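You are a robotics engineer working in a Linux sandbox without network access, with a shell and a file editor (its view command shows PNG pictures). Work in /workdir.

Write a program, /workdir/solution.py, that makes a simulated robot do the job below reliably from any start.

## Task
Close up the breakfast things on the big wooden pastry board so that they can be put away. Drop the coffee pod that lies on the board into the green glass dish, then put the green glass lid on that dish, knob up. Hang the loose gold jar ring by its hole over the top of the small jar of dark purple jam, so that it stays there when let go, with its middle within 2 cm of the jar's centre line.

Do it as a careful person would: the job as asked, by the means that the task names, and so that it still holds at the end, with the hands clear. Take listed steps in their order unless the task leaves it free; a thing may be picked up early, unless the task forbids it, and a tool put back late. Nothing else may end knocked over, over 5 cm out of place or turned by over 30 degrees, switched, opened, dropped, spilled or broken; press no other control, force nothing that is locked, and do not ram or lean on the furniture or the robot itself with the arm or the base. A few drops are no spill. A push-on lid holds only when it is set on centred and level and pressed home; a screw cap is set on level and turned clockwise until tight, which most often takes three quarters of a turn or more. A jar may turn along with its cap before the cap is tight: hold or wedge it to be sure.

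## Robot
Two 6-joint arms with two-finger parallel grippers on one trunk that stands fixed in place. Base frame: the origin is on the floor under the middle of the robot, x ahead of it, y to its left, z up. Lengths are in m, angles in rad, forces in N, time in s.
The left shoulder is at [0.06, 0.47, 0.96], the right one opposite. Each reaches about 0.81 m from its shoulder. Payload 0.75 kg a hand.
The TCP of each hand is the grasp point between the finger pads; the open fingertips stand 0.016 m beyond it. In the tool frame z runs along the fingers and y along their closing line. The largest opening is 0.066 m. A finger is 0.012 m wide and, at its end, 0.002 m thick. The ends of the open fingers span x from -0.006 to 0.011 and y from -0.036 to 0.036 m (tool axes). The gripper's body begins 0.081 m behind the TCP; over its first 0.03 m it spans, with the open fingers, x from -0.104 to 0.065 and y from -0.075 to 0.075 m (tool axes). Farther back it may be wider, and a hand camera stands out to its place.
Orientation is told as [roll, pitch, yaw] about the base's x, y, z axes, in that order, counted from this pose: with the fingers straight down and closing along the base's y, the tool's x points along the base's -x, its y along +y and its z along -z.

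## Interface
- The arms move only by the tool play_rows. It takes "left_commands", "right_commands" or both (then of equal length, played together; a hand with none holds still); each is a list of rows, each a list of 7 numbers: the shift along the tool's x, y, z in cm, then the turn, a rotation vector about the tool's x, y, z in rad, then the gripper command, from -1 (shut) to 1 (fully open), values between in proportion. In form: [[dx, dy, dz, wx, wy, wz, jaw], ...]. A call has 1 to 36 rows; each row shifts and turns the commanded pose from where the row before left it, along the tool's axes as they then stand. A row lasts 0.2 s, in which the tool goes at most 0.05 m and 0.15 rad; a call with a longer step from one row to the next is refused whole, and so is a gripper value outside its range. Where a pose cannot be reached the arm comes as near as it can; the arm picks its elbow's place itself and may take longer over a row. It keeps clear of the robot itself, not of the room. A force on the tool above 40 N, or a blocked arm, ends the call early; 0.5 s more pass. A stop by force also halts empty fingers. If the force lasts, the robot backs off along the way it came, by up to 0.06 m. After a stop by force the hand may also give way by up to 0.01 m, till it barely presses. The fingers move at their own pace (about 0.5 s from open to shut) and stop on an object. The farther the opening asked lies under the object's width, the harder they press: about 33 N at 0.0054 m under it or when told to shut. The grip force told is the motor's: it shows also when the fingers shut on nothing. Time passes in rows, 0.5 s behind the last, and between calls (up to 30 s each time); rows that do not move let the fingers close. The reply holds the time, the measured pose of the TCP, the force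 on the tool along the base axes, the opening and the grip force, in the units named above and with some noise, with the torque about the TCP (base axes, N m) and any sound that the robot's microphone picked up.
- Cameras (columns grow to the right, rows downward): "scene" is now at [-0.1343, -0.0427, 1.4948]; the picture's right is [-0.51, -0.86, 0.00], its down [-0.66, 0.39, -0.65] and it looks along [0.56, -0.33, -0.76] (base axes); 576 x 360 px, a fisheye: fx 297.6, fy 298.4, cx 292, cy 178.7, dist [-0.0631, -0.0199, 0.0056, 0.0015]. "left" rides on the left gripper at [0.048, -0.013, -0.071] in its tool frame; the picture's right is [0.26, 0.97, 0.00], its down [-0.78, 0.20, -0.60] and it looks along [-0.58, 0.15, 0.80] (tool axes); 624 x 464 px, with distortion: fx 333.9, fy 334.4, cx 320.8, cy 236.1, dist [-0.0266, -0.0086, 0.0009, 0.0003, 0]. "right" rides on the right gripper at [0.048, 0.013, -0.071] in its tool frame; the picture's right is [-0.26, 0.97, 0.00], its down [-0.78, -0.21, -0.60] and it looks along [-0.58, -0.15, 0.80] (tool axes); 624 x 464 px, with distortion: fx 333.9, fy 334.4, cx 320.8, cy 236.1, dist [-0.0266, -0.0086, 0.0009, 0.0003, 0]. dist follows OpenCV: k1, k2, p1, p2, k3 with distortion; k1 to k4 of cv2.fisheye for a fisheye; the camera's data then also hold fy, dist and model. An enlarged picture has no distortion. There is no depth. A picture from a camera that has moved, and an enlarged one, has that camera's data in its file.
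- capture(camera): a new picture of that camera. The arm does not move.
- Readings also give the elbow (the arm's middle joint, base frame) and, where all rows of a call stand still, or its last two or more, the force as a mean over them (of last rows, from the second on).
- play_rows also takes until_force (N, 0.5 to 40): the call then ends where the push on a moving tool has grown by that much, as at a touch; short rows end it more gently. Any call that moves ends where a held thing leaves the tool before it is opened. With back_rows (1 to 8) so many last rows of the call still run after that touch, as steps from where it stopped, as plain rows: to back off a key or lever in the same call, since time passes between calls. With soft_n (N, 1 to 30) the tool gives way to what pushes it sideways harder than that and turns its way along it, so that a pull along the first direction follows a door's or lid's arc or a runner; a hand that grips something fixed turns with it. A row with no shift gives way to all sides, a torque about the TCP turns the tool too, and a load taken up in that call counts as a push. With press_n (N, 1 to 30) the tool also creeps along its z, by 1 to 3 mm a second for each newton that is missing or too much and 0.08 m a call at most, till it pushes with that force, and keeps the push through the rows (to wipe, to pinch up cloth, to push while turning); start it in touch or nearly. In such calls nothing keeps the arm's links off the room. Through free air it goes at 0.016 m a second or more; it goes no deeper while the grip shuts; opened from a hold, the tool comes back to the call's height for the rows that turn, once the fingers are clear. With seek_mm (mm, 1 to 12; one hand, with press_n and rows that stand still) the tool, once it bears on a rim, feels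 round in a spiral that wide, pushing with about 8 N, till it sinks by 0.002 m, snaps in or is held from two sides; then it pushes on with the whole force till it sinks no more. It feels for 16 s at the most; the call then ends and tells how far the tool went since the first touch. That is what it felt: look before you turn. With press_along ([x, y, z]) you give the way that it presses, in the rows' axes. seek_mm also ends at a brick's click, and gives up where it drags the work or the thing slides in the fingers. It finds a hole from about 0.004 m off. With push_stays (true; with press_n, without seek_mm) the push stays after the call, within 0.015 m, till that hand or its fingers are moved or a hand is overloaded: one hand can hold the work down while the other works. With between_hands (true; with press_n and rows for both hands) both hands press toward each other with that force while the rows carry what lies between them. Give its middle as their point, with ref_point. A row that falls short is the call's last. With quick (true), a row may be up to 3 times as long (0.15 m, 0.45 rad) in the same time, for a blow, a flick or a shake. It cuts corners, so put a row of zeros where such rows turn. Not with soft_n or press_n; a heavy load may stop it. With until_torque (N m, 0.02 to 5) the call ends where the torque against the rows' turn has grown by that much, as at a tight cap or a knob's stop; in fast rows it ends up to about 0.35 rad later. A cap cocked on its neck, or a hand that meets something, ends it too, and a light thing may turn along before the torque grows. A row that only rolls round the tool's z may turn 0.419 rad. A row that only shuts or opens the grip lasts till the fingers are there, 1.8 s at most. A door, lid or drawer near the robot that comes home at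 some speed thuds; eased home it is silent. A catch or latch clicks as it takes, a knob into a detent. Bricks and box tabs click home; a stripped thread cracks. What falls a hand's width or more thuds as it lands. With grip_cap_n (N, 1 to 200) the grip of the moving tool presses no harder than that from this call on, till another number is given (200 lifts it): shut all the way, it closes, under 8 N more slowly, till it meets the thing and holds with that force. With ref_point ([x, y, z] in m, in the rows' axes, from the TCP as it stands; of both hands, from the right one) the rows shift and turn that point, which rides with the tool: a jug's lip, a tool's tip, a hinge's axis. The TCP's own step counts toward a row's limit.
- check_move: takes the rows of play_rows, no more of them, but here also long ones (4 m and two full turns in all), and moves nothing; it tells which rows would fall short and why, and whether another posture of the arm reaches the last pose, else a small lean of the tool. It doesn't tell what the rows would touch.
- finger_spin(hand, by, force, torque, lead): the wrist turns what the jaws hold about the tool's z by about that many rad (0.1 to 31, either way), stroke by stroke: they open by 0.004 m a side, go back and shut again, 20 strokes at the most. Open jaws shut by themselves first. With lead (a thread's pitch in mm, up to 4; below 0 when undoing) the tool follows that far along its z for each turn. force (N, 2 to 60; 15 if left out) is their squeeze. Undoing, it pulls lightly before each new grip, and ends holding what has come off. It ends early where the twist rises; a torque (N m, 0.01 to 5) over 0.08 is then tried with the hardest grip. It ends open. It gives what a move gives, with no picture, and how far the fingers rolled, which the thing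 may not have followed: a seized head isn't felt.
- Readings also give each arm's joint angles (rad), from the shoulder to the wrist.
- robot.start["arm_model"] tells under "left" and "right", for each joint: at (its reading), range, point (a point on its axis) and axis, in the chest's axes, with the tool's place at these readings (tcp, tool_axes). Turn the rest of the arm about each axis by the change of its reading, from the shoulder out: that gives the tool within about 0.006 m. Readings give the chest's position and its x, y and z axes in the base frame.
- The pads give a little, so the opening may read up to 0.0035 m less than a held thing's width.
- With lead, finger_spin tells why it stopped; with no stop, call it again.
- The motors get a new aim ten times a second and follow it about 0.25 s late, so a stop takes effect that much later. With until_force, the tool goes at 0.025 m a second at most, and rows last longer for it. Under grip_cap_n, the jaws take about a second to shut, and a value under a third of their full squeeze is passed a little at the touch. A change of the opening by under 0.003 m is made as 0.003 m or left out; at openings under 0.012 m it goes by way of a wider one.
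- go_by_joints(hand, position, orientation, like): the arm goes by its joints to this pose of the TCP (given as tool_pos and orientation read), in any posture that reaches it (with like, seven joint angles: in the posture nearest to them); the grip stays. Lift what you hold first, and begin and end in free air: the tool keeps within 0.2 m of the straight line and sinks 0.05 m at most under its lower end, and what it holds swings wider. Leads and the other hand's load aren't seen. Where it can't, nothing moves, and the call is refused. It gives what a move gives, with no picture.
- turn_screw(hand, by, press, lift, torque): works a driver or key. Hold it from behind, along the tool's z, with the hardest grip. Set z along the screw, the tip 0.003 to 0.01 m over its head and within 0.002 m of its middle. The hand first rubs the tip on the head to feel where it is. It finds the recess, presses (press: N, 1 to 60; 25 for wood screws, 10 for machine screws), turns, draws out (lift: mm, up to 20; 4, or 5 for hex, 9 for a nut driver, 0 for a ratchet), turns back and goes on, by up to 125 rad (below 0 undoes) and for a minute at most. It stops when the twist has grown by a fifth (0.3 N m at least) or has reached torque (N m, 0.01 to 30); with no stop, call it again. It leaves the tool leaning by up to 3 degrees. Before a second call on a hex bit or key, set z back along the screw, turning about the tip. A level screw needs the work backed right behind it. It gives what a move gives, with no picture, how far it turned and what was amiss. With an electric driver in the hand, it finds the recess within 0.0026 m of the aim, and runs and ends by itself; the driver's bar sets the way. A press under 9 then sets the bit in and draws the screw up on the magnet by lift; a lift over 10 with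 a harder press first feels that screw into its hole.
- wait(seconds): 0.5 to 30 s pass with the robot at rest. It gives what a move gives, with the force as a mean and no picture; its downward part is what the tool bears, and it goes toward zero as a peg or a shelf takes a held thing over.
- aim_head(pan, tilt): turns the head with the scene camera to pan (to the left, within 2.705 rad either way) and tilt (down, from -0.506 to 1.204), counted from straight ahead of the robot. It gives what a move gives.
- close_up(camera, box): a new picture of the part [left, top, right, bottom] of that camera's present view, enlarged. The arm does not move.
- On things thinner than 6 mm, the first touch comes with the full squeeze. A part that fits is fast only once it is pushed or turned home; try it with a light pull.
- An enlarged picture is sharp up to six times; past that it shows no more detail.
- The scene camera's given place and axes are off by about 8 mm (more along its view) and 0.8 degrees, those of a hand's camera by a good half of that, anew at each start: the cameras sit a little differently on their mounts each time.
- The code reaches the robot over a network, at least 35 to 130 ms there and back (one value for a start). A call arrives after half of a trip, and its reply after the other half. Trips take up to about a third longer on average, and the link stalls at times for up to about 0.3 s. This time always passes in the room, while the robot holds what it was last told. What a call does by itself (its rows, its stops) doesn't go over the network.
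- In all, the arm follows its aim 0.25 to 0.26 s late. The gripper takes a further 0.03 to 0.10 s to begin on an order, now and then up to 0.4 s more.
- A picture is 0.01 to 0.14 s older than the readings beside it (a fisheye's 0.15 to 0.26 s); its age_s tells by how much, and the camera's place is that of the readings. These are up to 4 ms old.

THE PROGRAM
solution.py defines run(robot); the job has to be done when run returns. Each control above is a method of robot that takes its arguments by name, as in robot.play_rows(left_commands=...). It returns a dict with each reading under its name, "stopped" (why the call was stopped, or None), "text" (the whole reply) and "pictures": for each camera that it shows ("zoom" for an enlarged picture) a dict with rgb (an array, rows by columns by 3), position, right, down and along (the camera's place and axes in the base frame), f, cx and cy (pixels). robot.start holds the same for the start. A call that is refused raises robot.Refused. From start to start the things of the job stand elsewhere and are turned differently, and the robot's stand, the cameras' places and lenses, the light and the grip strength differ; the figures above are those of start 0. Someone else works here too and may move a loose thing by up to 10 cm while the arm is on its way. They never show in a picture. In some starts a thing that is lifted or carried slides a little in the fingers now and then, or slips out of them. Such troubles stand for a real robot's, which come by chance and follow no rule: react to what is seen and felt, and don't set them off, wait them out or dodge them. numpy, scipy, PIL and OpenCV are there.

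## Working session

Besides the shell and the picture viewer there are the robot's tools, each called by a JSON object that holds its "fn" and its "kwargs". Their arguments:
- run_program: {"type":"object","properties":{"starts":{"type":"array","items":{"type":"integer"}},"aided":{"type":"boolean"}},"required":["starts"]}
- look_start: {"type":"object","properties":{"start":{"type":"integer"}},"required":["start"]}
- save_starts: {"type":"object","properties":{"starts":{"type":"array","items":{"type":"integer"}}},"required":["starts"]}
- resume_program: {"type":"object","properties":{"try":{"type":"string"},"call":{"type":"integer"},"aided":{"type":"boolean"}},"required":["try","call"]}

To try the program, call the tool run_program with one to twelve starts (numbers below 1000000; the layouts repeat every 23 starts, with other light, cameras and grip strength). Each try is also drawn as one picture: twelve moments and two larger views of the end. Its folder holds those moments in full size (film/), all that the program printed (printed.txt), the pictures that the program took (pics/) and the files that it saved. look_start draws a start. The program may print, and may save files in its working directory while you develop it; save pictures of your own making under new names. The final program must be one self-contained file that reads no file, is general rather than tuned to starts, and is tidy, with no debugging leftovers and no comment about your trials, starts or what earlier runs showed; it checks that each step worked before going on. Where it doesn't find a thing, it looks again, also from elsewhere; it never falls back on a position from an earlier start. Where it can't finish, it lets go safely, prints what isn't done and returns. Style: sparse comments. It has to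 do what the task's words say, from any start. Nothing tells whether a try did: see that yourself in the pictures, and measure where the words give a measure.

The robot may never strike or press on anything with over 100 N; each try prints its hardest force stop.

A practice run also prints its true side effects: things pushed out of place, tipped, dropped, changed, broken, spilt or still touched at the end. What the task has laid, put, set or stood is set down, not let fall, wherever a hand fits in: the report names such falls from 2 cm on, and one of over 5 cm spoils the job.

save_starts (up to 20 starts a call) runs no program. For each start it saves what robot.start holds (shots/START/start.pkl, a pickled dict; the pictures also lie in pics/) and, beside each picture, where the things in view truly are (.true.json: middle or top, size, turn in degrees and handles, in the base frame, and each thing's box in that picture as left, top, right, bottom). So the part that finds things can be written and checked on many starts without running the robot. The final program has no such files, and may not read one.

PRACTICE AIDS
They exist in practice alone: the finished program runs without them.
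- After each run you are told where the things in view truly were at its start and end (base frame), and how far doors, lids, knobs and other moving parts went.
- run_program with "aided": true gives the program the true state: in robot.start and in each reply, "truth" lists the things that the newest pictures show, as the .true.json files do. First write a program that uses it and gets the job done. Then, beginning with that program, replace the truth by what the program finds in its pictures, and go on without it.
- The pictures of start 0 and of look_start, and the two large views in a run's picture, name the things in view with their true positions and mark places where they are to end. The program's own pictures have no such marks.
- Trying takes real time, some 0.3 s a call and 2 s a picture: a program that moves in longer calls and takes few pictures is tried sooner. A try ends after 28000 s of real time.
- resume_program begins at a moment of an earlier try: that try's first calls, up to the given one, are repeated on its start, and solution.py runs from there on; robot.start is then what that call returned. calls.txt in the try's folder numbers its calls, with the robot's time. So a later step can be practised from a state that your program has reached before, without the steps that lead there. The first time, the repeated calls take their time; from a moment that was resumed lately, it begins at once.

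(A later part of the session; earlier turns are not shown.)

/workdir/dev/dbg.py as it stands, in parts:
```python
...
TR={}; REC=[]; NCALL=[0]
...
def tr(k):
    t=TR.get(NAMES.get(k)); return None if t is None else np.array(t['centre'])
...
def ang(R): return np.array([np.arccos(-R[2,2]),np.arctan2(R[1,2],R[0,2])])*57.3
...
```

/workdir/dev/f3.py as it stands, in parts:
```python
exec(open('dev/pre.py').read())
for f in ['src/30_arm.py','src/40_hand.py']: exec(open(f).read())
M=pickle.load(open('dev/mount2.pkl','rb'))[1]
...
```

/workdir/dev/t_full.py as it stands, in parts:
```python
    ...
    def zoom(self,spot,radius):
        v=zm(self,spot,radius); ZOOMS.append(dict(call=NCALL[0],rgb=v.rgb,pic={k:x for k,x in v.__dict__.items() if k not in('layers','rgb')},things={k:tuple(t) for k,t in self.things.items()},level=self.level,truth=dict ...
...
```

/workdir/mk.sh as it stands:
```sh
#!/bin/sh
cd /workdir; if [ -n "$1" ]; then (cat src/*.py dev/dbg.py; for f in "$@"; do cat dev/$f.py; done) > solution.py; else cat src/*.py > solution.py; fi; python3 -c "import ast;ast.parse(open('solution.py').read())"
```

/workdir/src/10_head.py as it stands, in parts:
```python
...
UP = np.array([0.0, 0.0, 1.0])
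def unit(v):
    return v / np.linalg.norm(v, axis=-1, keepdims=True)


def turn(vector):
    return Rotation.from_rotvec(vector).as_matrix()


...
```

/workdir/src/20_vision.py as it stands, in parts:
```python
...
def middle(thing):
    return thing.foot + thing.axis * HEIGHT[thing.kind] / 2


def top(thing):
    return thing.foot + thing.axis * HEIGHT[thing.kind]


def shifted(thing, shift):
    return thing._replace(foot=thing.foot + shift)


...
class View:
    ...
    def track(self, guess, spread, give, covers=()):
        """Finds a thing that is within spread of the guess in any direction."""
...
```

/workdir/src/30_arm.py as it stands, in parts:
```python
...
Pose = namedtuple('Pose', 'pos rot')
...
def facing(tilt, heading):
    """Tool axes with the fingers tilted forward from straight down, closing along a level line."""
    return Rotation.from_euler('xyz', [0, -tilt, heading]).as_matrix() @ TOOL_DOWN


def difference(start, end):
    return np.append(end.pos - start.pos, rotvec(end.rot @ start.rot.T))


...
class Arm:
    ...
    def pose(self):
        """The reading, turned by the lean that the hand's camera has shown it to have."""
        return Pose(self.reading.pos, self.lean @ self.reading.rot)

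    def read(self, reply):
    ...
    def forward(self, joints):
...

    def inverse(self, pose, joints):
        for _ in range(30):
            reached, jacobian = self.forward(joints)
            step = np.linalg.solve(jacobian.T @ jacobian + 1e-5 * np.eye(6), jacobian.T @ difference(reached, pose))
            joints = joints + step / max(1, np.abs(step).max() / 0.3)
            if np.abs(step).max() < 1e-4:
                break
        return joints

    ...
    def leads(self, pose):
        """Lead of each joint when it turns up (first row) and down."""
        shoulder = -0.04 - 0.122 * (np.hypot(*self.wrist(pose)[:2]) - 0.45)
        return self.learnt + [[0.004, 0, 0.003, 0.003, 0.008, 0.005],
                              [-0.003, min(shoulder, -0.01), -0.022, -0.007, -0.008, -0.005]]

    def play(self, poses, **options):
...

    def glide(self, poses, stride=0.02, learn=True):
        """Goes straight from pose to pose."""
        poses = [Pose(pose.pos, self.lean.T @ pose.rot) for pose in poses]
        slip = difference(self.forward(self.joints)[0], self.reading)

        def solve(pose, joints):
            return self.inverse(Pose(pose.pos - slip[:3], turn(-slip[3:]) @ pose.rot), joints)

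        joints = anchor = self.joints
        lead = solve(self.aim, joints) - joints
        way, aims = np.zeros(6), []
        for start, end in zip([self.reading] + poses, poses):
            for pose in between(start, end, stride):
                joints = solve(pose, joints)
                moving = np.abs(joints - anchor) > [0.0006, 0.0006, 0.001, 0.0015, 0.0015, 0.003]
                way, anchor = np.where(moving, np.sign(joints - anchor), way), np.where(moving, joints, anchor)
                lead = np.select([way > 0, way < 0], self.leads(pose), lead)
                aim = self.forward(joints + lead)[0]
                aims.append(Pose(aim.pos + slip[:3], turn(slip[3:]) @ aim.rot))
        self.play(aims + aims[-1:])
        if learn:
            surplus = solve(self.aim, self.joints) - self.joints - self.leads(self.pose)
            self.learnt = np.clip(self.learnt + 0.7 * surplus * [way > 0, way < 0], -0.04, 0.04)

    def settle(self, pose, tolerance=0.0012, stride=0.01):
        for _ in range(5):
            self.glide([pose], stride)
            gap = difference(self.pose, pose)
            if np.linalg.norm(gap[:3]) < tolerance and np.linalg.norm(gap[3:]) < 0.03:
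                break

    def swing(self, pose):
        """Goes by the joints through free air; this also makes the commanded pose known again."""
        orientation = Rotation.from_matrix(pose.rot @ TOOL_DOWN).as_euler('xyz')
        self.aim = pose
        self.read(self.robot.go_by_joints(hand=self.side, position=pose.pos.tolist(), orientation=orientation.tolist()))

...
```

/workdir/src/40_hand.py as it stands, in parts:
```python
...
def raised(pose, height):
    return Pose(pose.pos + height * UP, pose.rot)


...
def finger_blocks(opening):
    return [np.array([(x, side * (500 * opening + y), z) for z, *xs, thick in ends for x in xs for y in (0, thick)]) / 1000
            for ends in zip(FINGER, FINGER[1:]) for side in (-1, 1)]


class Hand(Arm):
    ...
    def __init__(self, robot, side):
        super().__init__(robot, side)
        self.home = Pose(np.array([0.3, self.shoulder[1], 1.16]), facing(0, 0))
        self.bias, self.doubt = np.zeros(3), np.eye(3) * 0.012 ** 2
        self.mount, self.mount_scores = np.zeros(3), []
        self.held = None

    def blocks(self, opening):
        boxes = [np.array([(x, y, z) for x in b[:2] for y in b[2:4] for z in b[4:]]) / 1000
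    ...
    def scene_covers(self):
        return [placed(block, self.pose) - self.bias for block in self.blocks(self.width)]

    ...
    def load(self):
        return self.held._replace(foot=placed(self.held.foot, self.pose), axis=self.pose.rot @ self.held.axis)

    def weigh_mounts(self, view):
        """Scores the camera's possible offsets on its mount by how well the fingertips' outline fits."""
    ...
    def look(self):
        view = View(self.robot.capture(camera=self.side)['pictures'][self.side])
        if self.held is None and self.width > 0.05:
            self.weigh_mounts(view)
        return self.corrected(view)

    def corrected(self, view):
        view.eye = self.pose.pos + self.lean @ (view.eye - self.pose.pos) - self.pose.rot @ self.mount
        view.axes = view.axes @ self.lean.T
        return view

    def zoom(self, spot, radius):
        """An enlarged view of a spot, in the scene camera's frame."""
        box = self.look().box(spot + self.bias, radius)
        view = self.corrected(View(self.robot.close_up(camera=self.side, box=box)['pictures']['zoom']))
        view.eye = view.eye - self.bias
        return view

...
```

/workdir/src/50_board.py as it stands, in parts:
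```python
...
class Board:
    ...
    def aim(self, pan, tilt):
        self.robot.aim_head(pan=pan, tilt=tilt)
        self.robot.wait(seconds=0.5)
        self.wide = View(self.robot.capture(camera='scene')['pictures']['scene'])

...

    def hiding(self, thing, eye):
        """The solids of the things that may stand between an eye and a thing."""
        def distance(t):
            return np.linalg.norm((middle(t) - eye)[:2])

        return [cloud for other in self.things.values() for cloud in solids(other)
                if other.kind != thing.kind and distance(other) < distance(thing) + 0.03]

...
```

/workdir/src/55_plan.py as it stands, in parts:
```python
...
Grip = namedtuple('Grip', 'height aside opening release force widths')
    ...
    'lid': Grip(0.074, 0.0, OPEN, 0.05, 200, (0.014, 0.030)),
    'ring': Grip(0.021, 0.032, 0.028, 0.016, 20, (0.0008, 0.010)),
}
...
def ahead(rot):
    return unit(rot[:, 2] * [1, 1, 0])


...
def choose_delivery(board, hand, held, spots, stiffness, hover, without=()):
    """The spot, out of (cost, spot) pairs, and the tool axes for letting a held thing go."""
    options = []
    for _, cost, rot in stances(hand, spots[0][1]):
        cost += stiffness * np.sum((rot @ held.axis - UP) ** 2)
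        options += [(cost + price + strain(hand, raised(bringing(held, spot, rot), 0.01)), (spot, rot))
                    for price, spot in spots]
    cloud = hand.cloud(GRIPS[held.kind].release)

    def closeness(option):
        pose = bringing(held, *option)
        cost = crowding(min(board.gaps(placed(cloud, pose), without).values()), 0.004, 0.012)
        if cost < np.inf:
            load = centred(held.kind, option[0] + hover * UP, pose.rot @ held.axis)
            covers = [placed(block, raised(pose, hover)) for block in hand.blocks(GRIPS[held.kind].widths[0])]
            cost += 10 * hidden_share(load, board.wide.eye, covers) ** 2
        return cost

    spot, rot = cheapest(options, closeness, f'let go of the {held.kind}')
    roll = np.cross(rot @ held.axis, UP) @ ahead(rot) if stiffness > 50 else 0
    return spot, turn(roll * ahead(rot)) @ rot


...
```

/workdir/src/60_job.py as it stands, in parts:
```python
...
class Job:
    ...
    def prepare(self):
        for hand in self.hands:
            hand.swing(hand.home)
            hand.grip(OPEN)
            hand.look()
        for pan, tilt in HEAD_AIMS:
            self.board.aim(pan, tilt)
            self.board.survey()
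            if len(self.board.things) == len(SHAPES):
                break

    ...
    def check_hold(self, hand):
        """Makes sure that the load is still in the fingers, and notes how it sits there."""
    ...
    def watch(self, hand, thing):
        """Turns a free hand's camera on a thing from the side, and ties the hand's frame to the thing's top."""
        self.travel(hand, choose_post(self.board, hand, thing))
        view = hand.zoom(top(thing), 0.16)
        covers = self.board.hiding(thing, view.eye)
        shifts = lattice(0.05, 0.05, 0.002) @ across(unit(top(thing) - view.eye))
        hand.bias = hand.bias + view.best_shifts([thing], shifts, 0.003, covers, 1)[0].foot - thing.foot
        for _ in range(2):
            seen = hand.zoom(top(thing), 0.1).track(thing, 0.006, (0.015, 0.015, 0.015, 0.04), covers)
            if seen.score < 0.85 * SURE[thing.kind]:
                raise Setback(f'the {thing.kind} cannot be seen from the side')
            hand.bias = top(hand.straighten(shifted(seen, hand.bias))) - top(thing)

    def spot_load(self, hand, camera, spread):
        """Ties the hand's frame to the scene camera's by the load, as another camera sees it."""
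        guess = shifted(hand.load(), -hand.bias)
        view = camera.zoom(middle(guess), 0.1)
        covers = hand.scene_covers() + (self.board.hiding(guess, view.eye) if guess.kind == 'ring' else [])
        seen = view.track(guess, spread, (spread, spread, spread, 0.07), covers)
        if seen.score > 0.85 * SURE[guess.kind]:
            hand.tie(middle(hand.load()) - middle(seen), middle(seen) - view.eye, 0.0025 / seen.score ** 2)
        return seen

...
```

```bash
cd /workdir && cat > dev/t_j1.py <<'E'
def jog(h,steps,rows=1):
    j=h.inverse(h.aim,h.joints); d=h.forward(j)[1]@steps
    goal=Pose(h.aim.pos+d[:3],turn(d[3:])@h.aim.rot); gap=difference(h.aim,goal)
    h.play([Pose(h.aim.pos+t*gap[:3],turn(t*gap[3:])@h.aim.rot) for t in np.arange(1,rows+1)/rows])
def run(robot):
    job=Job(robot); h=job.hands[0]; h.swing(h.home)
    rot=facing(0.75,-0.6); P=Pose(np.array([0.53,0.17,1.11]),rot)
    h.glide([raised(P,0.04)],0.03); h.settle(raised(P,0.03))
    for j,name,step,n in ((0,'base',0.001,14),(4,'wrist',0.003,12),(2,'elbow',0.003,16),(1,'shoulder',0.003,12)):
        h.glide([raised(P,0.03)],0.01); h.glide([P],0.005)
        J=h.forward(h.joints)[1]; print(name,'lever',J[:3,j]*1000)
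        for sg in ((-1,1,-1) if j!=1 else (-np.sign(J[2,1]),)):
            o=[]; p0=h.reading; 
            for i in range(n):
                jog(h,sg*step*np.eye(6)[j]); dq=np.linalg.solve(J,difference(p0,h.reading)); o.append(dq[j]*1000)
            print(' ',sg,np.array(o),'others',dq*1000)
E
./mk.sh t_j1
```

```text
(no output)
```

{"fn": "run_program", "kwargs": {"starts": [3,4]}}

```text
start 3: the program ran to its end; ended at 138 s after 153 calls; force stops 0; side effects: none; picture: runs/044_start3/film.png
truly, at the start (base frame, m): coffee pod middle [0.441, 0.235, 0.956], turned 0.0 degrees; candy dish middle [0.461, 0.015, 0.967], turned 0.0 degrees; candy dish lid middle [0.461, -0.135, 0.983], turned 0.0 degrees; jar ring middle [0.443, 0.14, 0.942], turned 0.0 degrees; preserve jar middle [0.536, 0.13, 0.98], turned 0.0 degrees; ramekin middle [0.531, 0.245, 0.957], turned 0.0 degrees
truly, at the end (base frame, m): coffee pod middle [0.441, 0.235, 0.956], turned 0.0 degrees; candy dish middle [0.461, 0.015, 0.967], turned 0.0 degrees; candy dish lid middle [0.461, -0.135, 0.983], turned 0.0 degrees; jar ring middle [0.443, 0.14, 0.942], turned 0.0 degrees; preserve jar middle [0.536, 0.13, 0.98], turned 0.0 degrees; ramekin middle [0.531, 0.245, 0.957], turned 0.0 degrees; pastry board middle [0.781, 0.052, 0.922], turned -2.0 degrees
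base lever [-301.1 -469.6   -0. ]
  -1 [ -0.   -2.1  -4.5  -6.6  -6.6  -9.2  -9.2  -9.1 -10.8 -13.4 -13.5 -13.9 -15.  -16.4] others [-16.4  -2.2   6.4   3.1  -4.1  -6.8]
  1 [-0.  -0.   0.9  0.4  1.8  3.2  3.7  6.8  6.8  8.5 12.  11.4 11.7 11.7] others [11.7 -2.7  3.  -3.5 -2.5  2. ]
  -1 [ -0.   -0.    0.2   0.3  -2.2  -2.9  -4.1  -4.1  -4.1  -5.   -7.5  -8.7 -10.7 -12.1] others [-12.1  -0.1   1.2   1.4  -1.   -3.2]
wrist lever [-127.    73.6 -135.4]
  -1 [ -0.   -9.1 -11.  -26.9 -28.1 -28.1 -28.1 -34.5 -34.  -34.  -34.1 -41.2] others [  0.8  -6.   10.2   1.3 -41.2  -1.9]
  1 [ 0.3 -4.9 -0.6  2.2  7.7  7.7 14.9 14.9 17.7 16.9 16.3 26.2] others [ 0.5 -0.1  0.9 -1.1 26.2  1.1]
  -1 [ -0.2  -0.2  -0.2   1.2   0.8  -6.3  -7.6 -18.3 -17.8 -27.3 -26.6 -26.9] others [  0.2   0.3  -1.4   1.5 -26.9  -3.6]
elbow lever [-111.4   69.7 -435.1]
  -1 [  0.2   1.5   1.4   2.3   0.   -1.2  -2.4  -4.2  -7.7 -13.  -18.7 -23.4 -28.6 -29.2 -29.9 -28.5] others [ -0.6  -5.  -28.5   3.  -10.5  -2.8]
  1 [-1.5 -1.2  1.2  4.4  8.8  8.  14.2 18.9 20.2 20.  23.5 28.5 28.5 28.5 34.  36.2] others [ 0.3 -1.7 36.2 -0.7 -1.5  1.1]
  -1 [ -0.1  -0.6   0.2  -3.3  -3.7  -5.4 -10.3 -12.  -12.  -21.2 -25.3 -24.2 -24.2 -27.8 -33.7 -32. ] others [ -0.3  -2.8 -32.    2.2  -2.1   0. ]
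shoulder lever [ 126.8  -78.6 -557.9]
  1.0 [-0.9 -1.6 -1.9 -1.4 -1.4 -1.8 -1.5 -0.9 -0.9 -1.7 -0.7 -0.6] others [ 0.3 -0.6 10.   9.1 -8.1 -8.1]

start 4: the program ran to its end; ended at 128 s after 153 calls; force stops 0; side effects: none; picture: runs/044_start4/film.png
truly, at the start (base frame, m): coffee pod middle [0.459, 0.135, 0.956], turned 0.0 degrees; candy dish middle [0.479, -0.085, 0.967], turned 0.0 degrees; candy dish lid middle [0.479, -0.235, 0.983], turned 0.0 degrees; jar ring middle [0.461, 0.04, 0.942], turned 0.0 degrees; preserve jar middle [0.554, 0.03, 0.98], turned 0.0 degrees; ramekin middle [0.549, 0.145, 0.957], turned 0.0 degrees
truly, at the end (base frame, m): coffee pod middle [0.459, 0.135, 0.956], turned 0.0 degrees; candy dish middle [0.479, -0.085, 0.967], turned 0.0 degrees; candy dish lid middle [0.479, -0.235, 0.983], turned 0.0 degrees; jar ring middle [0.461, 0.04, 0.942], turned 0.0 degrees; preserve jar middle [0.554, 0.03, 0.98], turned 0.0 degrees; ramekin middle [0.549, 0.145, 0.957], turned 0.0 degrees; pastry board middle [0.799, -0.048, 0.922], turned -2.0 degrees
base lever [-301. -470.   -0.]
  -1 [ -0.   -0.8  -0.8  -0.8  -0.8  -3.6  -3.9  -7.5  -7.5  -7.5  -7.5  -8.5 -10.5 -11. ] others [-11.   -1.1   3.9   3.3  -2.6 -10.3]
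  1 [-0.   0.  -0.   0.3  0.3  1.4  2.7  3.7  5.4  6.5  7.8  8.1  8.1 11.1] others [11.1 -3.4  6.4 -5.7 -0.3 12.4]
  -1 [ -0.3  -0.3  -0.2  -0.2  -2.7  -3.4  -5.1  -4.9  -7.8  -7.8  -7.9  -9.3 -10.1 -10.1] others [-10.1   0.6  -4.2   1.4   3.7  -5.3]
wrist lever [-127.5   73.1 -135.4]
  -1 [-18.8 -20.8 -20.8 -19.8 -21.7 -33.3 -33.2 -33.2 -33.2 -40.3 -46.3 -46.2] others [  1.9  -8.7  15.6  -4.6 -46.2   4.2]
  1 [ 0.  -3.2  1.6  1.6  0.7  3.7  5.1  4.2 20.2 20.2 29.2 29.2] others [ 0.2 -0.7  3.6  0.3 29.2  2.7]
  -1 [  0.    1.6  -9.2 -12.3 -12.3 -12.3  -7.  -11.2 -19.4 -24.1 -30.9 -34.2] others [  0.1  -1.5  -3.5  -3.5 -34.2   0.5]
elbow lever [-110.9   68.4 -436.3]
  -1 [ -0.   -0.   -0.4  -0.8  -3.8  -9.2 -12.5 -15.1 -15.1 -18.4 -22.1 -22.6 -27.5 -31.8 -35.3 -35.3] others [  0.2  -4.1 -35.3  -5.1  -6.8  -0.5]
  1 [-1.1 -0.   1.3  4.   0.2  7.   7.8 14.9 15.3 16.  23.3 24.1 32.9 32.2 35.3 38.5] others [ 0.2  0.5 38.5 -0.2 -2.   1.3]
  -1 [ -2.1  -2.4  -2.4  -9.8 -11.1 -12.5  -9.9 -16.1 -19.9 -20.8 -24.8 -30.9 -31.7 -32.9 -35.7 -42.2] others [  0.5  -0.7 -42.2  -6.5   7.5   5.1]
shoulder lever [ 127.2  -79.2 -558.1]
  1.0 [-0.7 -1.6 -0.6 -1.1 -1.  -1.1 -1.3 -0.6 -1.7 -1.7 -1.7 -1.3] others [-1.1 -1.3 11.2  2.1 -9.8 -1. ]
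```

```bash
cd /workdir && sed -i "s/'ring': Grip(0.021, 0.032, 0.028, 0.016, 20,/'ring': Grip(0.025, 0.032, 0.028, 0.016, 200,/" src/55_plan.py && cat > dev/t_s2.py <<'E'
OUT=sys.stdout
def _seat(self,hand,spot,level,cameras):
    out=unit(-np.sign(hand.held.foot[1])*level[:,1]*[1,1,0]); fw=ahead(level); F=np.array([out,fw,UP])*1000; j0=tr('jar'); R=0.032
    room=((finger_blocks(hand.width)[0]-hand.held.foot)@hand.held.axis).min()
    def at(tilt,aside,depth):
        rot=turn(tilt*np.cross(UP,out))@level
        return Pose(spot+hand.bias+aside*out+(R*np.sin(tilt)-depth)*UP-rot@hand.held.foot,rot)
    def T(n):
        self.check_hold(hand); self.board.zoom(spot,0.1); r=F@(tr('ring')-tr('jar')-[0.0022,-0.0004,0.054]); l=hand.load(); e=F@(l.foot-hand.bias-spot); a=F@l.axis*0.0573
        return f"{n}({r[0]:.0f},{r[1]:.0f},{r[2]:.0f}|{TR['jar ring']['tilt']} e {e[0]:.0f},{e[1]:.0f},{e[2]:.0f}|{a[0]:.0f},{a[1]:.0f})"
    def go(*st): hand.glide([at(*s) for s in st],0.002,learn=False)
    th=0.16; d=min(room-0.0015,0.007); o=[f'w{hand.width*1000:.1f} room{room*1000:.1f} t{ang(level)[0]:.0f}']
    hand.settle(at(th,0.004,-0.006),0.0012); self.check_hold(hand)
    for c in cameras: self.spot_load(hand,c,0.005)
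    o.append(T('H'))
    for i in range(3):
        go((th,0.004,d)); l=hand.load(); low=(l.foot-hand.bias-spot)[2]-R*np.linalg.norm(l.axis[:2])
        if low<-d+0.002: break
        d+=0.001
    o.append(T(f'D{i}'))
    go((th,-0.005,d)); o.append(T('P'))
    go((0,-0.005,d)); o.append(T('L'))
    print(*o,'jar',(tr('jar')-j0)[:2]*1000,file=OUT)
Job.seat=_seat
E
sed -i "s/print('OPENED',\(.*\))$/print('OPENED',\1,file=OUT)/" dev/t_seat.py; cat dev/t_seat.py; ./mk.sh t_full t_seat t_s2
```

```text
def _st(self,kind,step,check,f=Job.see_through):
    if kind!='ring': return f(self,kind,step,check)
    self.tried(step)
    self.board.zoom(top(self.board.things['jar']),0.1); print('OPENED',((tr('ring')-tr('jar'))*1000).round(),TR['jar ring']['tilt'],file=OUT)
    for hand in self.hands: self.tried(lambda: self.retreat(hand))
    self.tried(check); return True
Job.see_through=_st
```

{"fn": "run_program", "kwargs": {"starts": [1,3,4,6,12,19], "aided": true}}

```text
start 1: the program ran to its end; ended at 153 s after 171 calls; force stops 0; side effects: none; picture: runs/045_start1/film.png
truly, at the start (base frame, m): coffee pod middle [0.421, 0.135, 0.956], turned 0.0 degrees; candy dish middle [0.441, -0.085, 0.967], turned 0.0 degrees; candy dish lid middle [0.441, -0.235, 0.983], turned 0.0 degrees; jar ring middle [0.423, 0.04, 0.942], turned 0.0 degrees; preserve jar middle [0.516, 0.03, 0.98], turned 0.0 degrees; ramekin middle [0.511, 0.145, 0.957], turned 0.0 degrees
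truly, at the end (base frame, m): candy dish middle [0.441, -0.085, 0.967], turned -1.0 degrees; candy dish lid middle [0.439, -0.085, 1.049], turned 41.0 degrees; jar ring middle [0.512, 0.027, 1.025], turned 17.0 degrees; preserve jar middle [0.516, 0.03, 0.98], turned 0.0 degrees; ramekin middle [0.511, 0.145, 0.957], turned 0.0 degrees
truly, parts that move: island top drawer slides from 0 (shut) to 410 (open) mm: 0 at the start, 0 to 0 on the way, 0 at the end
SB 66 the lid has been moved
w1.8 room8.0 t43 H(8,-1,5|8 e 5,-2,6|7,1) D0(6,1,1|8 e 4,-0,2|8,0) P(2,0,3|7 e -0,-0,3|8,0) L(-4,-1,0|1 e -4,-0,-2|-1,-0) jar [0. 0.]
OPENED [-3. -3. 46.] 28
ring [ 43. -43.] [-1. -3. 54.] 1 -> [-4. -3. 45.] 31 | [-7. -4. 46.] 32 0.84
cov 0.46
Done.

start 3: the program ran to its end; ended at 156 s after 167 calls; force stops 0; side effects: none; picture: runs/045_start3/film.png
truly, at the start (base frame, m): coffee pod middle [0.441, 0.235, 0.956], turned 0.0 degrees; candy dish middle [0.461, 0.015, 0.967], turned 0.0 degrees; candy dish lid middle [0.461, -0.135, 0.983], turned 0.0 degrees; jar ring middle [0.443, 0.14, 0.942], turned 0.0 degrees; preserve jar middle [0.536, 0.13, 0.98], turned 0.0 degrees; ramekin middle [0.531, 0.245, 0.957], turned 0.0 degrees
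truly, at the end (base frame, m): candy dish middle [0.461, 0.015, 0.967], turned 0.0 degrees; candy dish lid middle [0.459, 0.012, 1.049], turned 18.0 degrees; jar ring middle [0.538, 0.131, 1.004], turned 22.0 degrees; preserve jar middle [0.536, 0.13, 0.98], turned 0.0 degrees; ramekin middle [0.531, 0.245, 0.957], turned 0.0 degrees
truly, parts that move: island top drawer slides from 0 (shut) to 410 (open) mm: 0 at the start, 0 to 0 on the way, 0 at the end
w1.6 room8.7 t37 H(4,-2,10|9 e 4,-1,11|9,-1) D0(4,-2,-1|10 e 4,-0,-1|11,-1) P(2,-2,-1|9 e 0,-1,-1|9,-2) L(0,-2,-2|2 e 0,-1,-3|0,-3) jar [0. 0.]
OPENED [ 2.  1. 24.] 0
ring [ 37. -41.] [ 1.  1. 52.] 2 -> [ 2.  1. 24.] 0 | [-7.  5. 39.] 46 0.39
cov 0.05
Done.

start 4: the program ran to its end; ended at 150 s after 172 calls; force stops 0; side effects: none; picture: runs/045_start4/film.png
truly, at the start (base frame, m): coffee pod middle [0.459, 0.135, 0.956], turned 0.0 degrees; candy dish middle [0.479, -0.085, 0.967], turned 0.0 degrees; candy dish lid middle [0.479, -0.235, 0.983], turned 0.0 degrees; jar ring middle [0.461, 0.04, 0.942], turned 0.0 degrees; preserve jar middle [0.554, 0.03, 0.98], turned 0.0 degrees; ramekin middle [0.549, 0.145, 0.957], turned 0.0 degrees
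truly, at the end (base frame, m): coffee pod middle [0.472, -0.092, 0.962], turned -11.0 degrees; candy dish middle [0.479, -0.085, 0.967], turned 0.0 degrees; candy dish lid middle [0.483, -0.086, 1.049], turned 38.0 degrees; jar ring middle [0.559, 0.028, 1.027], turned -16.0 degrees; preserve jar middle [0.554, 0.029, 0.98], turned -1.0 degrees
truly, parts that move: island top drawer slides from 0 (shut) to 410 (open) mm: 0 at the start, 0 to 0 on the way, 0 at the end
SB 66 the lid has been moved
w4.3 room12.0 t55 H(4,1,14|10 e 4,0,13|9,-1) D0(3,1,-2|11 e 2,-1,-3|10,-4) P(0,1,-2|11 e -1,-1,-4|10,-3) L(0,1,-1|4 e -1,-0,-0|1,-4) jar [ 0. -1.]
OPENED [ 5. -1. 47.] 15
ring [ 56. -46.] [ 3. -1. 53.] 4 -> [ 5. -1. 47.] 15 | [ 4. -1. 48.] 19 0.78
cov 0.44
Done.

start 6: the program ran to its end; ended at 140 s after 161 calls; force stops 0; side effects: none; picture: runs/045_start6/film.png
truly, at the start (base frame, m): coffee pod middle [0.389, 0.235, 0.956], turned 0.0 degrees; candy dish middle [0.409, 0.015, 0.967], turned 0.0 degrees; candy dish lid middle [0.409, -0.135, 0.983], turned 0.0 degrees; jar ring middle [0.391, 0.14, 0.942], turned 0.0 degrees; preserve jar middle [0.484, 0.13, 0.98], turned 0.0 degrees; ramekin middle [0.479, 0.245, 0.957], turned 0.0 degrees
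truly, at the end (base frame, m): candy dish middle [0.409, 0.015, 0.967], turned 0.0 degrees; candy dish lid middle [0.409, 0.016, 1.049], turned 38.0 degrees; jar ring middle [0.486, 0.13, 1.004], turned 28.0 degrees; preserve jar middle [0.484, 0.13, 0.98], turned 0.0 degrees; ramekin middle [0.479, 0.245, 0.957], turned 0.0 degrees
truly, parts that move: island top drawer slides from 0 (shut) to 410 (open) mm: 0 at the start, 0 to 0 on the way, 0 at the end
w1.3 room12.8 t34 H(6,1,14|9 e 4,2,14|8,3) D0(6,-1,0|9 e 3,-1,0|8,3) P(2,-0,-4|8 e -1,-0,-3|8,3) L(1,-1,-6|2 e -1,1,-3|-1,2) jar [-1. -1.]
OPENED [ 2.  0. 24.] 0
ring [ 34. -37.] [ 2.  1. 48.] 2 -> [ 2.  0. 24.] 0 | [-7.  4. 39.] 46 0.38
cov 0.03
Done.

start 12: the program ran to its end; ended at 168 s after 189 calls; force stops 0; side effects: none; picture: runs/045_start12/film.png
truly, at the start (base frame, m): coffee pod middle [0.555, 0.226, 0.956], turned 0.0 degrees; candy dish middle [0.575, 0.006, 0.967], turned 0.0 degrees; candy dish lid middle [0.575, -0.144, 0.983], turned 0.0 degrees; jar ring middle [0.557, 0.131, 0.942], turned 0.0 degrees; preserve jar middle [0.65, 0.121, 0.98], turned 0.0 degrees
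truly, at the end (base frame, m): candy dish middle [0.575, 0.006, 0.967], turned 0.0 degrees; candy dish lid middle [0.578, 0.006, 1.049], turned -3.0 degrees; jar ring middle [0.646, 0.118, 1.025], turned 17.0 degrees; preserve jar middle [0.65, 0.121, 0.98], turned 0.0 degrees
truly, parts that move: island top drawer slides from 0 (shut) to 410 (open) mm: 0 at the start, 0 to 0 on the way, 0 at the end
SB 66 the lid has been moved
w1.7 room9.3 t55 H(4,-1,11|9 e 3,-0,10|9,1) D2(5,-0,3|9 e 4,0,3|9,0) P(-4,0,5|9 e -5,1,4|9,0) L(-6,2,0|0 e -6,3,-1|1,-0) jar [0. 0.]
OPENED [-1. -7. 53.] 4
ring [ 56. -37.] [ 0. -6. 54.] 0 -> [-4. -3. 45.] 32 | [-7. -4. 45.] 34 0.63
cov 0.47
Done.

start 19: the program ran to its end; ended at 147 s after 164 calls; force stops 0; side effects: none; picture: runs/045_start19/film.png
truly, at the start (base frame, m): coffee pod middle [0.555, 0.159, 0.956], turned 0.0 degrees; candy dish middle [0.575, -0.061, 0.967], turned 0.0 degrees; candy dish lid middle [0.575, -0.211, 0.983], turned 0.0 degrees; jar ring middle [0.557, 0.064, 0.942], turned 0.0 degrees; preserve jar middle [0.65, 0.054, 0.98], turned 0.0 degrees
truly, at the end (base frame, m): candy dish middle [0.575, -0.061, 0.967], turned 0.0 degrees; candy dish lid middle [0.573, -0.062, 1.049], turned 12.0 degrees; jar ring middle [0.645, 0.073, 1.021], turned 25.0 degrees; preserve jar middle [0.65, 0.054, 0.98], turned 0.0 degrees
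truly, parts that move: island top drawer slides from 0 (shut) to 410 (open) mm: 0 at the start, 0 to 0 on the way, 0 at the end
w1.4 room12.1 t61 H(8,-1,8|10 e 6,2,9|9,-5) D0(6,-2,0|10 e 4,1,-1|10,-9) P(2,-2,1|11 e -0,1,0|11,-6) L(0,-3,-2|6 e 0,-3,-4|2,-9) jar [0. 0.]
OPENED [-5. 19. 41.] 45
ring [ 61. -28.] [ 0.  1. 52.] 6 -> [-5. 19. 41.] 45 | [ 2. -2. 48.] 33 0.45
cov 0.45
Done.
```

```bash
cd /workdir && cat > dev/t_j2.py <<'E'
def jog(h,steps,rows=1):
    j=h.inverse(h.aim,h.joints); d=h.forward(j)[1]@steps
    gap=d
    h.play([Pose(h.aim.pos+t*gap[:3],turn(t*gap[3:])@h.aim.rot) for t in np.arange(1,rows+1)/rows])
def lag(h):
    return np.linalg.solve(h.forward(h.joints)[1],difference(h.reading,h.aim))*1000
def run(robot):
    np.set_printoptions(precision=0,formatter={'float':lambda x:'%.0f'%x})
    job=Job(robot); h=job.hands[0]; h.swing(h.home)
    rot=facing(0.75,-0.6); P=Pose(np.array([0.53,0.17,1.12]),rot)
    h.glide([raised(P,0.04)],0.03); h.glide([P],0.005)
    print('hold')
    for i in range(6):
        print(' ',lag(h),np.round((h.reading.pos-P.pos)*1e4)); jog(h,np.zeros(6),1+4*(i>2))
    for j,name,step,n in ((1,'shoulder',0.005,20),(2,'elbow',0.004,14)):
        for sg in (1,-1,1):
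            o=[]
            for i in range(n):
                jog(h,sg*step*np.eye(6)[j]); o.append(lag(h)[j])
            print(name,sg,np.array(o),'lags',lag(h))
        jog(h,-step*n*np.eye(6)[j],6)
    for j,name,amp in ((1,'shoulder',0.1),(2,'elbow',0.06),(4,'wrist',0.06),(0,'base',0.03)):
      for rows in (2,12):
        o=[]
        for sg in (1,-1)*3: jog(h,sg*amp*np.eye(6)[j],rows); o.append(lag(h)[j])
        print(name,rows,np.array(o))
E
./mk.sh t_j2
```

```text
(no output)
```

{"fn": "run_program", "kwargs": {"starts": [3,4]}}

```text
start 3: the program ran to its end; ended at 201 s after 161 calls; force stops 0; side effects: none; picture: runs/046_start3/film.png
truly, at the start (base frame, m): coffee pod middle [0.441, 0.235, 0.956], turned 0.0 degrees; candy dish middle [0.461, 0.015, 0.967], turned 0.0 degrees; candy dish lid middle [0.461, -0.135, 0.983], turned 0.0 degrees; jar ring middle [0.443, 0.14, 0.942], turned 0.0 degrees; preserve jar middle [0.536, 0.13, 0.98], turned 0.0 degrees; ramekin middle [0.531, 0.245, 0.957], turned 0.0 degrees
truly, at the end (base frame, m): coffee pod middle [0.441, 0.235, 0.956], turned 0.0 degrees; candy dish middle [0.461, 0.015, 0.967], turned 0.0 degrees; candy dish lid middle [0.461, -0.135, 0.983], turned 0.0 degrees; jar ring middle [0.443, 0.14, 0.942], turned 0.0 degrees; preserve jar middle [0.536, 0.13, 0.98], turned 0.0 degrees; ramekin middle [0.531, 0.245, 0.957], turned 0.0 degrees; pastry board middle [0.781, 0.052, 0.922], turned -2.0 degrees
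hold
  [-3 -45 4 4 -10 -2] [7 -12 -41]
  [-3 -45 4 4 -10 -2] [7 -12 -41]
  [-3 -45 4 4 -10 -2] [7 -12 -41]
  [-3 -45 4 4 -10 -2] [7 -12 -41]
  [-3 -45 4 4 -10 -2] [7 -12 -41]
  [-3 -45 4 4 -10 -2] [7 -12 -41]
shoulder 1 [-39 -34 -28 -24 -18 -13 -8 -3 -4 -3 -6 -3 -4 -7 -3 -6 -8 -9 -6 -10] lags [-1 -10 -5 -4 -3 3]
shoulder -1 [-14 -20 -25 -29 -35 -41 -46 -50 -51 -47 -49 -48 -46 -50 -45 -47 -50 -46 -40 -45] lags [-1 -45 -3 1 -4 -1]
shoulder 1 [-38 -33 -28 -22 -17 -11 -7 -2 -0 -4 -7 -6 -8 -8 -8 -8 -9 -9 -5 -5] lags [-0 -5 -6 -3 -4 2]
elbow 1 [5 9 5 8 4 8 5 5 9 13 12 15 10 12] lags [-0 -43 12 -4 -11 2]
elbow -1 [9 4 4 1 -3 -1 1 -0 -3 -6 1 -0 -5 -2] lags [-1 -42 -2 -3 -11 3]
elbow 1 [5 8 7 9 7 9 8 8 9 13 7 8 9 8] lags [-2 -43 8 -1 -7 -1]
shoulder 2 [-4 -47 1 -46 -1 -62]
shoulder 12 [-3 -57 -6 -57 -12 -63]
elbow 2 [8 8 8 13 24 -8]
elbow 12 [9 -3 13 5 6 -3]
wrist 2 [-17 -23 -3 -20 -8 -23]
wrist 12 [-9 -11 -8 -13 -6 -19]
base 2 [2 -5 -0 -2 1 -4]
base 12 [1 -5 -1 -5 -1 -6]

start 4: the program ran to its end; ended at 191 s after 161 calls; force stops 0; side effects: none; picture: runs/046_start4/film.png
truly, at the start (base frame, m): coffee pod middle [0.459, 0.135, 0.956], turned 0.0 degrees; candy dish middle [0.479, -0.085, 0.967], turned 0.0 degrees; candy dish lid middle [0.479, -0.235, 0.983], turned 0.0 degrees; jar ring middle [0.461, 0.04, 0.942], turned 0.0 degrees; preserve jar middle [0.554, 0.03, 0.98], turned 0.0 degrees; ramekin middle [0.549, 0.145, 0.957], turned 0.0 degrees
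truly, at the end (base frame, m): coffee pod middle [0.459, 0.135, 0.956], turned 0.0 degrees; candy dish middle [0.479, -0.085, 0.967], turned 0.0 degrees; candy dish lid middle [0.479, -0.235, 0.983], turned 0.0 degrees; jar ring middle [0.461, 0.04, 0.942], turned 0.0 degrees; preserve jar middle [0.554, 0.03, 0.98], turned 0.0 degrees; ramekin middle [0.549, 0.145, 0.957], turned 0.0 degrees; pastry board middle [0.799, -0.048, 0.922], turned -2.0 degrees
hold
  [0 -42 8 2 -16 -0] [9 14 -18]
  [0 -42 8 2 -16 -0] [9 14 -18]
  [0 -42 8 2 -16 -0] [9 14 -18]
  [0 -42 8 2 -16 -0] [9 14 -18]
  [0 -42 8 2 -16 -0] [9 14 -18]
  [0 -42 8 2 -16 -0] [9 14 -18]
shoulder 1 [-35 -31 -26 -20 -16 -10 -5 -3 -8 -5 -4 -9 -6 -7 -6 -3 -4 -11 -7 -10] lags [0 -10 -2 3 -6 -2]
shoulder -1 [-18 -21 -27 -32 -37 -43 -47 -46 -51 -49 -43 -48 -48 -45 -45 -45 -42 -46 -44 -47] lags [-2 -47 0 4 -7 -6]
shoulder 1 [-41 -36 -30 -24 -19 -14 -8 -4 -7 -5 -4 -10 -5 -10 -5 -5 -7 -5 -6 -10] lags [-1 -10 -3 7 -4 -4]
elbow 1 [3 7 10 9 10 8 10 9 11 7 11 9 14 7] lags [-1 -43 7 3 -8 -5]
elbow -1 [3 5 3 2 3 -0 1 -3 1 -0 3 -1 4 9] lags [-0 -44 9 1 -19 -4]
elbow 1 [12 12 10 9 9 10 9 6 8 7 6 10 9 11] lags [-2 -43 11 3 -10 -6]
shoulder 2 [-9 -50 -6 -51 -11 -50]
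shoulder 12 [-8 -57 -12 -57 -12 -56]
elbow 2 [19 8 13 8 12 2]
elbow 12 [10 5 15 3 9 4]
wrist 2 [-8 -24 -8 -23 -6 -18]
wrist 12 [-19 -19 -5 -16 -7 -18]
base 2 [4 -2 6 -1 7 -0]
base 12 [5 0 4 -3 4 -2]
```

```bash
cd /workdir && python3 - <<'E'
import re
p='src/30_arm.py'; s=open(p).read()
s=s.replace('''    def inverse(self, pose, joints):
        for _ in range(30):
            reached, jacobian = self.forward(joints)
            step = np.linalg.solve(jacobian.T @ jacobian + 1e-5 * np.eye(6), jacobian.T @ difference(reached, pose))
''','''    def inverse(self, pose, joints, fine=False):
        """The joints for a pose. A fine move leaves the shoulder, which sticks most, and lets the tool's pitch give."""
        weights, free = np.array([[30, 30, 30, 1, 1, 1], [1, 0, 1, 1, 1, 1]]) if fine else np.ones((2, 6))
        for _ in range(30):
            reached, jacobian = self.forward(joints)
            jacobian, gap = jacobian * np.outer(weights, free), difference(reached, pose) * weights
            step = np.linalg.solve(jacobian.T @ jacobian + 1e-5 * np.eye(6), jacobian.T @ gap)
''')
s=s.replace("def glide(self, poses, stride=0.02, learn=True):","def glide(self, poses, stride=0.02, learn=True, fine=False):")
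s=s.replace('''        def solve(pose, joints):
            return self.inverse(Pose(pose.pos - slip[:3], turn(-slip[3:]) @ pose.rot), joints)
''','''        def solve(pose, joints, fine=False):
            return self.inverse(Pose(pose.pos - slip[:3], turn(-slip[3:]) @ pose.rot), joints, fine)
''')
s=s.replace('''        lead = solve(self.aim, joints) - joints
''','''        lead = solve(self.aim, joints) - joints
        if fine:
            lead[1] = self.leads(self.pose)[:, 1].mean()
''')
s=s.replace("                joints = solve(pose, joints)\n","                joints = solve(pose, joints, fine)\n")
s=s.replace('''    def settle(self, pose, tolerance=0.0012, stride=0.01):
        for _ in range(5):
            self.glide([pose], stride)
''','''    def settle(self, pose, tolerance=0.0012, stride=0.01, fine=False):
        for _ in range(5):
            self.glide([pose], stride, fine=fine)
''')
open(p,'w').write(s)
p='src/40_hand.py'; s=open(p).read()
s=s.replace("        self.held = None\n\n    def blocks","        self.held = self.wide = None\n\n    def blocks")
s=s.replace('''        view = View(self.robot.capture(camera=self.side)['pictures'][self.side])
        if self.held is None and self.width > 0.05:
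            self.weigh_mounts(view)
        return self.corrected(view)
''','''        self.wide = View(self.robot.capture(camera=self.side)['pictures'][self.side])
        if self.held is None and self.width > 0.05:
            self.weigh_mounts(self.wide)
        return self.corrected(self.wide)
''')
s=s.replace('''        """An enlarged view of a spot, in the scene camera's frame."""
        box = self.look().box(spot + self.bias, radius)''','''        """An enlarged view of a spot in the last look, in the scene camera's frame."""
        box = self.wide.box(spot + self.bias, radius)''')
open(p,'w').write(s)
p='src/60_job.py'; s=open(p).read()
s=s.replace('''        view = hand.zoom(top(thing), 0.16)
''','''        hand.look()
        view = hand.zoom(top(thing), 0.16)
''')
s=s.replace("(self.board.hiding(guess, view.eye) if guess.kind == 'ring' else [])","(self.board.hiding(guess, view.eye, 'jar') if guess.kind == 'ring' else [])")
open(p,'w').write(s)
p='src/50_board.py'; s=open(p).read()
s=s.replace("def hiding(self, thing, eye):","def hiding(self, thing, eye, but=None):").replace("if other.kind != thing.kind and distance","if other.kind not in (thing.kind, but) and distance")
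open(p,'w').write(s)
p='src/55_plan.py'; s=open(p).read()
s=s.replace("Grip(0.025, 0.032","Grip(0.023, 0.032")
s=s.replace('''    roll = np.cross(rot @ held.axis, UP) @ ahead(rot) if stiffness > 50 else 0
    return spot, turn(roll * ahead(rot)) @ rot
''','''    if stiffness > 50:
        lean, side = np.cross(rot @ held.axis, UP), np.cross(UP, ahead(rot))
        rot = turn(lean @ ahead(rot) * ahead(rot) + np.clip(lean @ side, -0.027, 0.027) * side) @ rot
    return spot, rot
''')
open(p,'w').write(s)
E
cat > dev/t_s3.py <<'E'
OUT=sys.stdout
def _seat(self,hand,spot,rot,cameras):
    out=unit(-np.sign(hand.held.foot[1])*rot[:,1]*[1,1,0]); fw=ahead(rot); F=np.array([out,fw,UP])*1000; j0=tr('jar'); R=0.032
    room=((finger_blocks(hand.width)[0]-hand.held.foot)@hand.held.axis).min()
    def at(shift): return Pose(spot+hand.bias+shift-rot@free.foot,rot)
    def fmt(l):
        e=F@(l.foot-spot); a=F@l.axis*0.0573; return f"{e[0]:.1f},{e[1]:.1f},{e[2]:.1f}|{a[0]:.0f},{a[1]:.0f}"
    def T(n,full=True):
        self.check_hold(hand); l=shifted(hand.load(),-hand.bias)
        v=cameras[-1].zoom(middle(l),0.1); w=v.track(l,0.004,(0.001,0.001,0.005,0.05),hand.scene_covers()+self.board.hiding(l,v.eye,'jar'))
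        r=F@(tr('ring')-tr('jar')-[0.0022,-0.0004,0.054])
        print(f"{n} {r[0]:.0f},{r[1]:.0f},{r[2]:.0f}|{TR['jar ring']['tilt']} e {fmt(l)} w {fmt(w)} {w.score:.2f}",file=OUT); return l,w
    free=hand.held; hand.settle(at(0.008*UP)); self.check_hold(hand)
    for c in cameras: self.spot_load(hand,c,0.005)
    print(f'w{hand.width*1000:.1f} room{room*1000:.1f} t{ang(rot)[0]:.0f}',file=OUT); T('H'); trim=np.zeros(3); free=hand.held
    def high(l): return (l.foot-spot)[2]+R*np.linalg.norm(l.axis[:2])
    for peck in range(8):
        hand.settle(at(trim+0.005*UP),0.001,fine=True); before=hand.load().axis if peck==0 else hand.pose.rot@free.axis
        hand.glide([at(trim-0.005*UP)],0.002,learn=False,fine=True); l,w=T(f'P{peck}')
        lean=(l.axis-before)*[1,1,0]
        if high(w)>-0.0025 and np.linalg.norm(lean)>0.04:
            hand.glide([at(trim-0.006*UP-0.004*unit(lean))],0.001,learn=False,fine=True); l,w=T(' S'); trim=trim-0.0008*unit(lean)
        if high(w)<-0.0025: break
        hand.glide([at(trim+0.006*UP)],0.003,learn=False,fine=True); self.check_hold(hand); free=hand.held
    print('jar',(tr('jar')-j0)[:2]*1000,file=OUT)
Job.seat=_seat
E
./mk.sh t_full t_seat t_s3
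```

```text
(no output)
```

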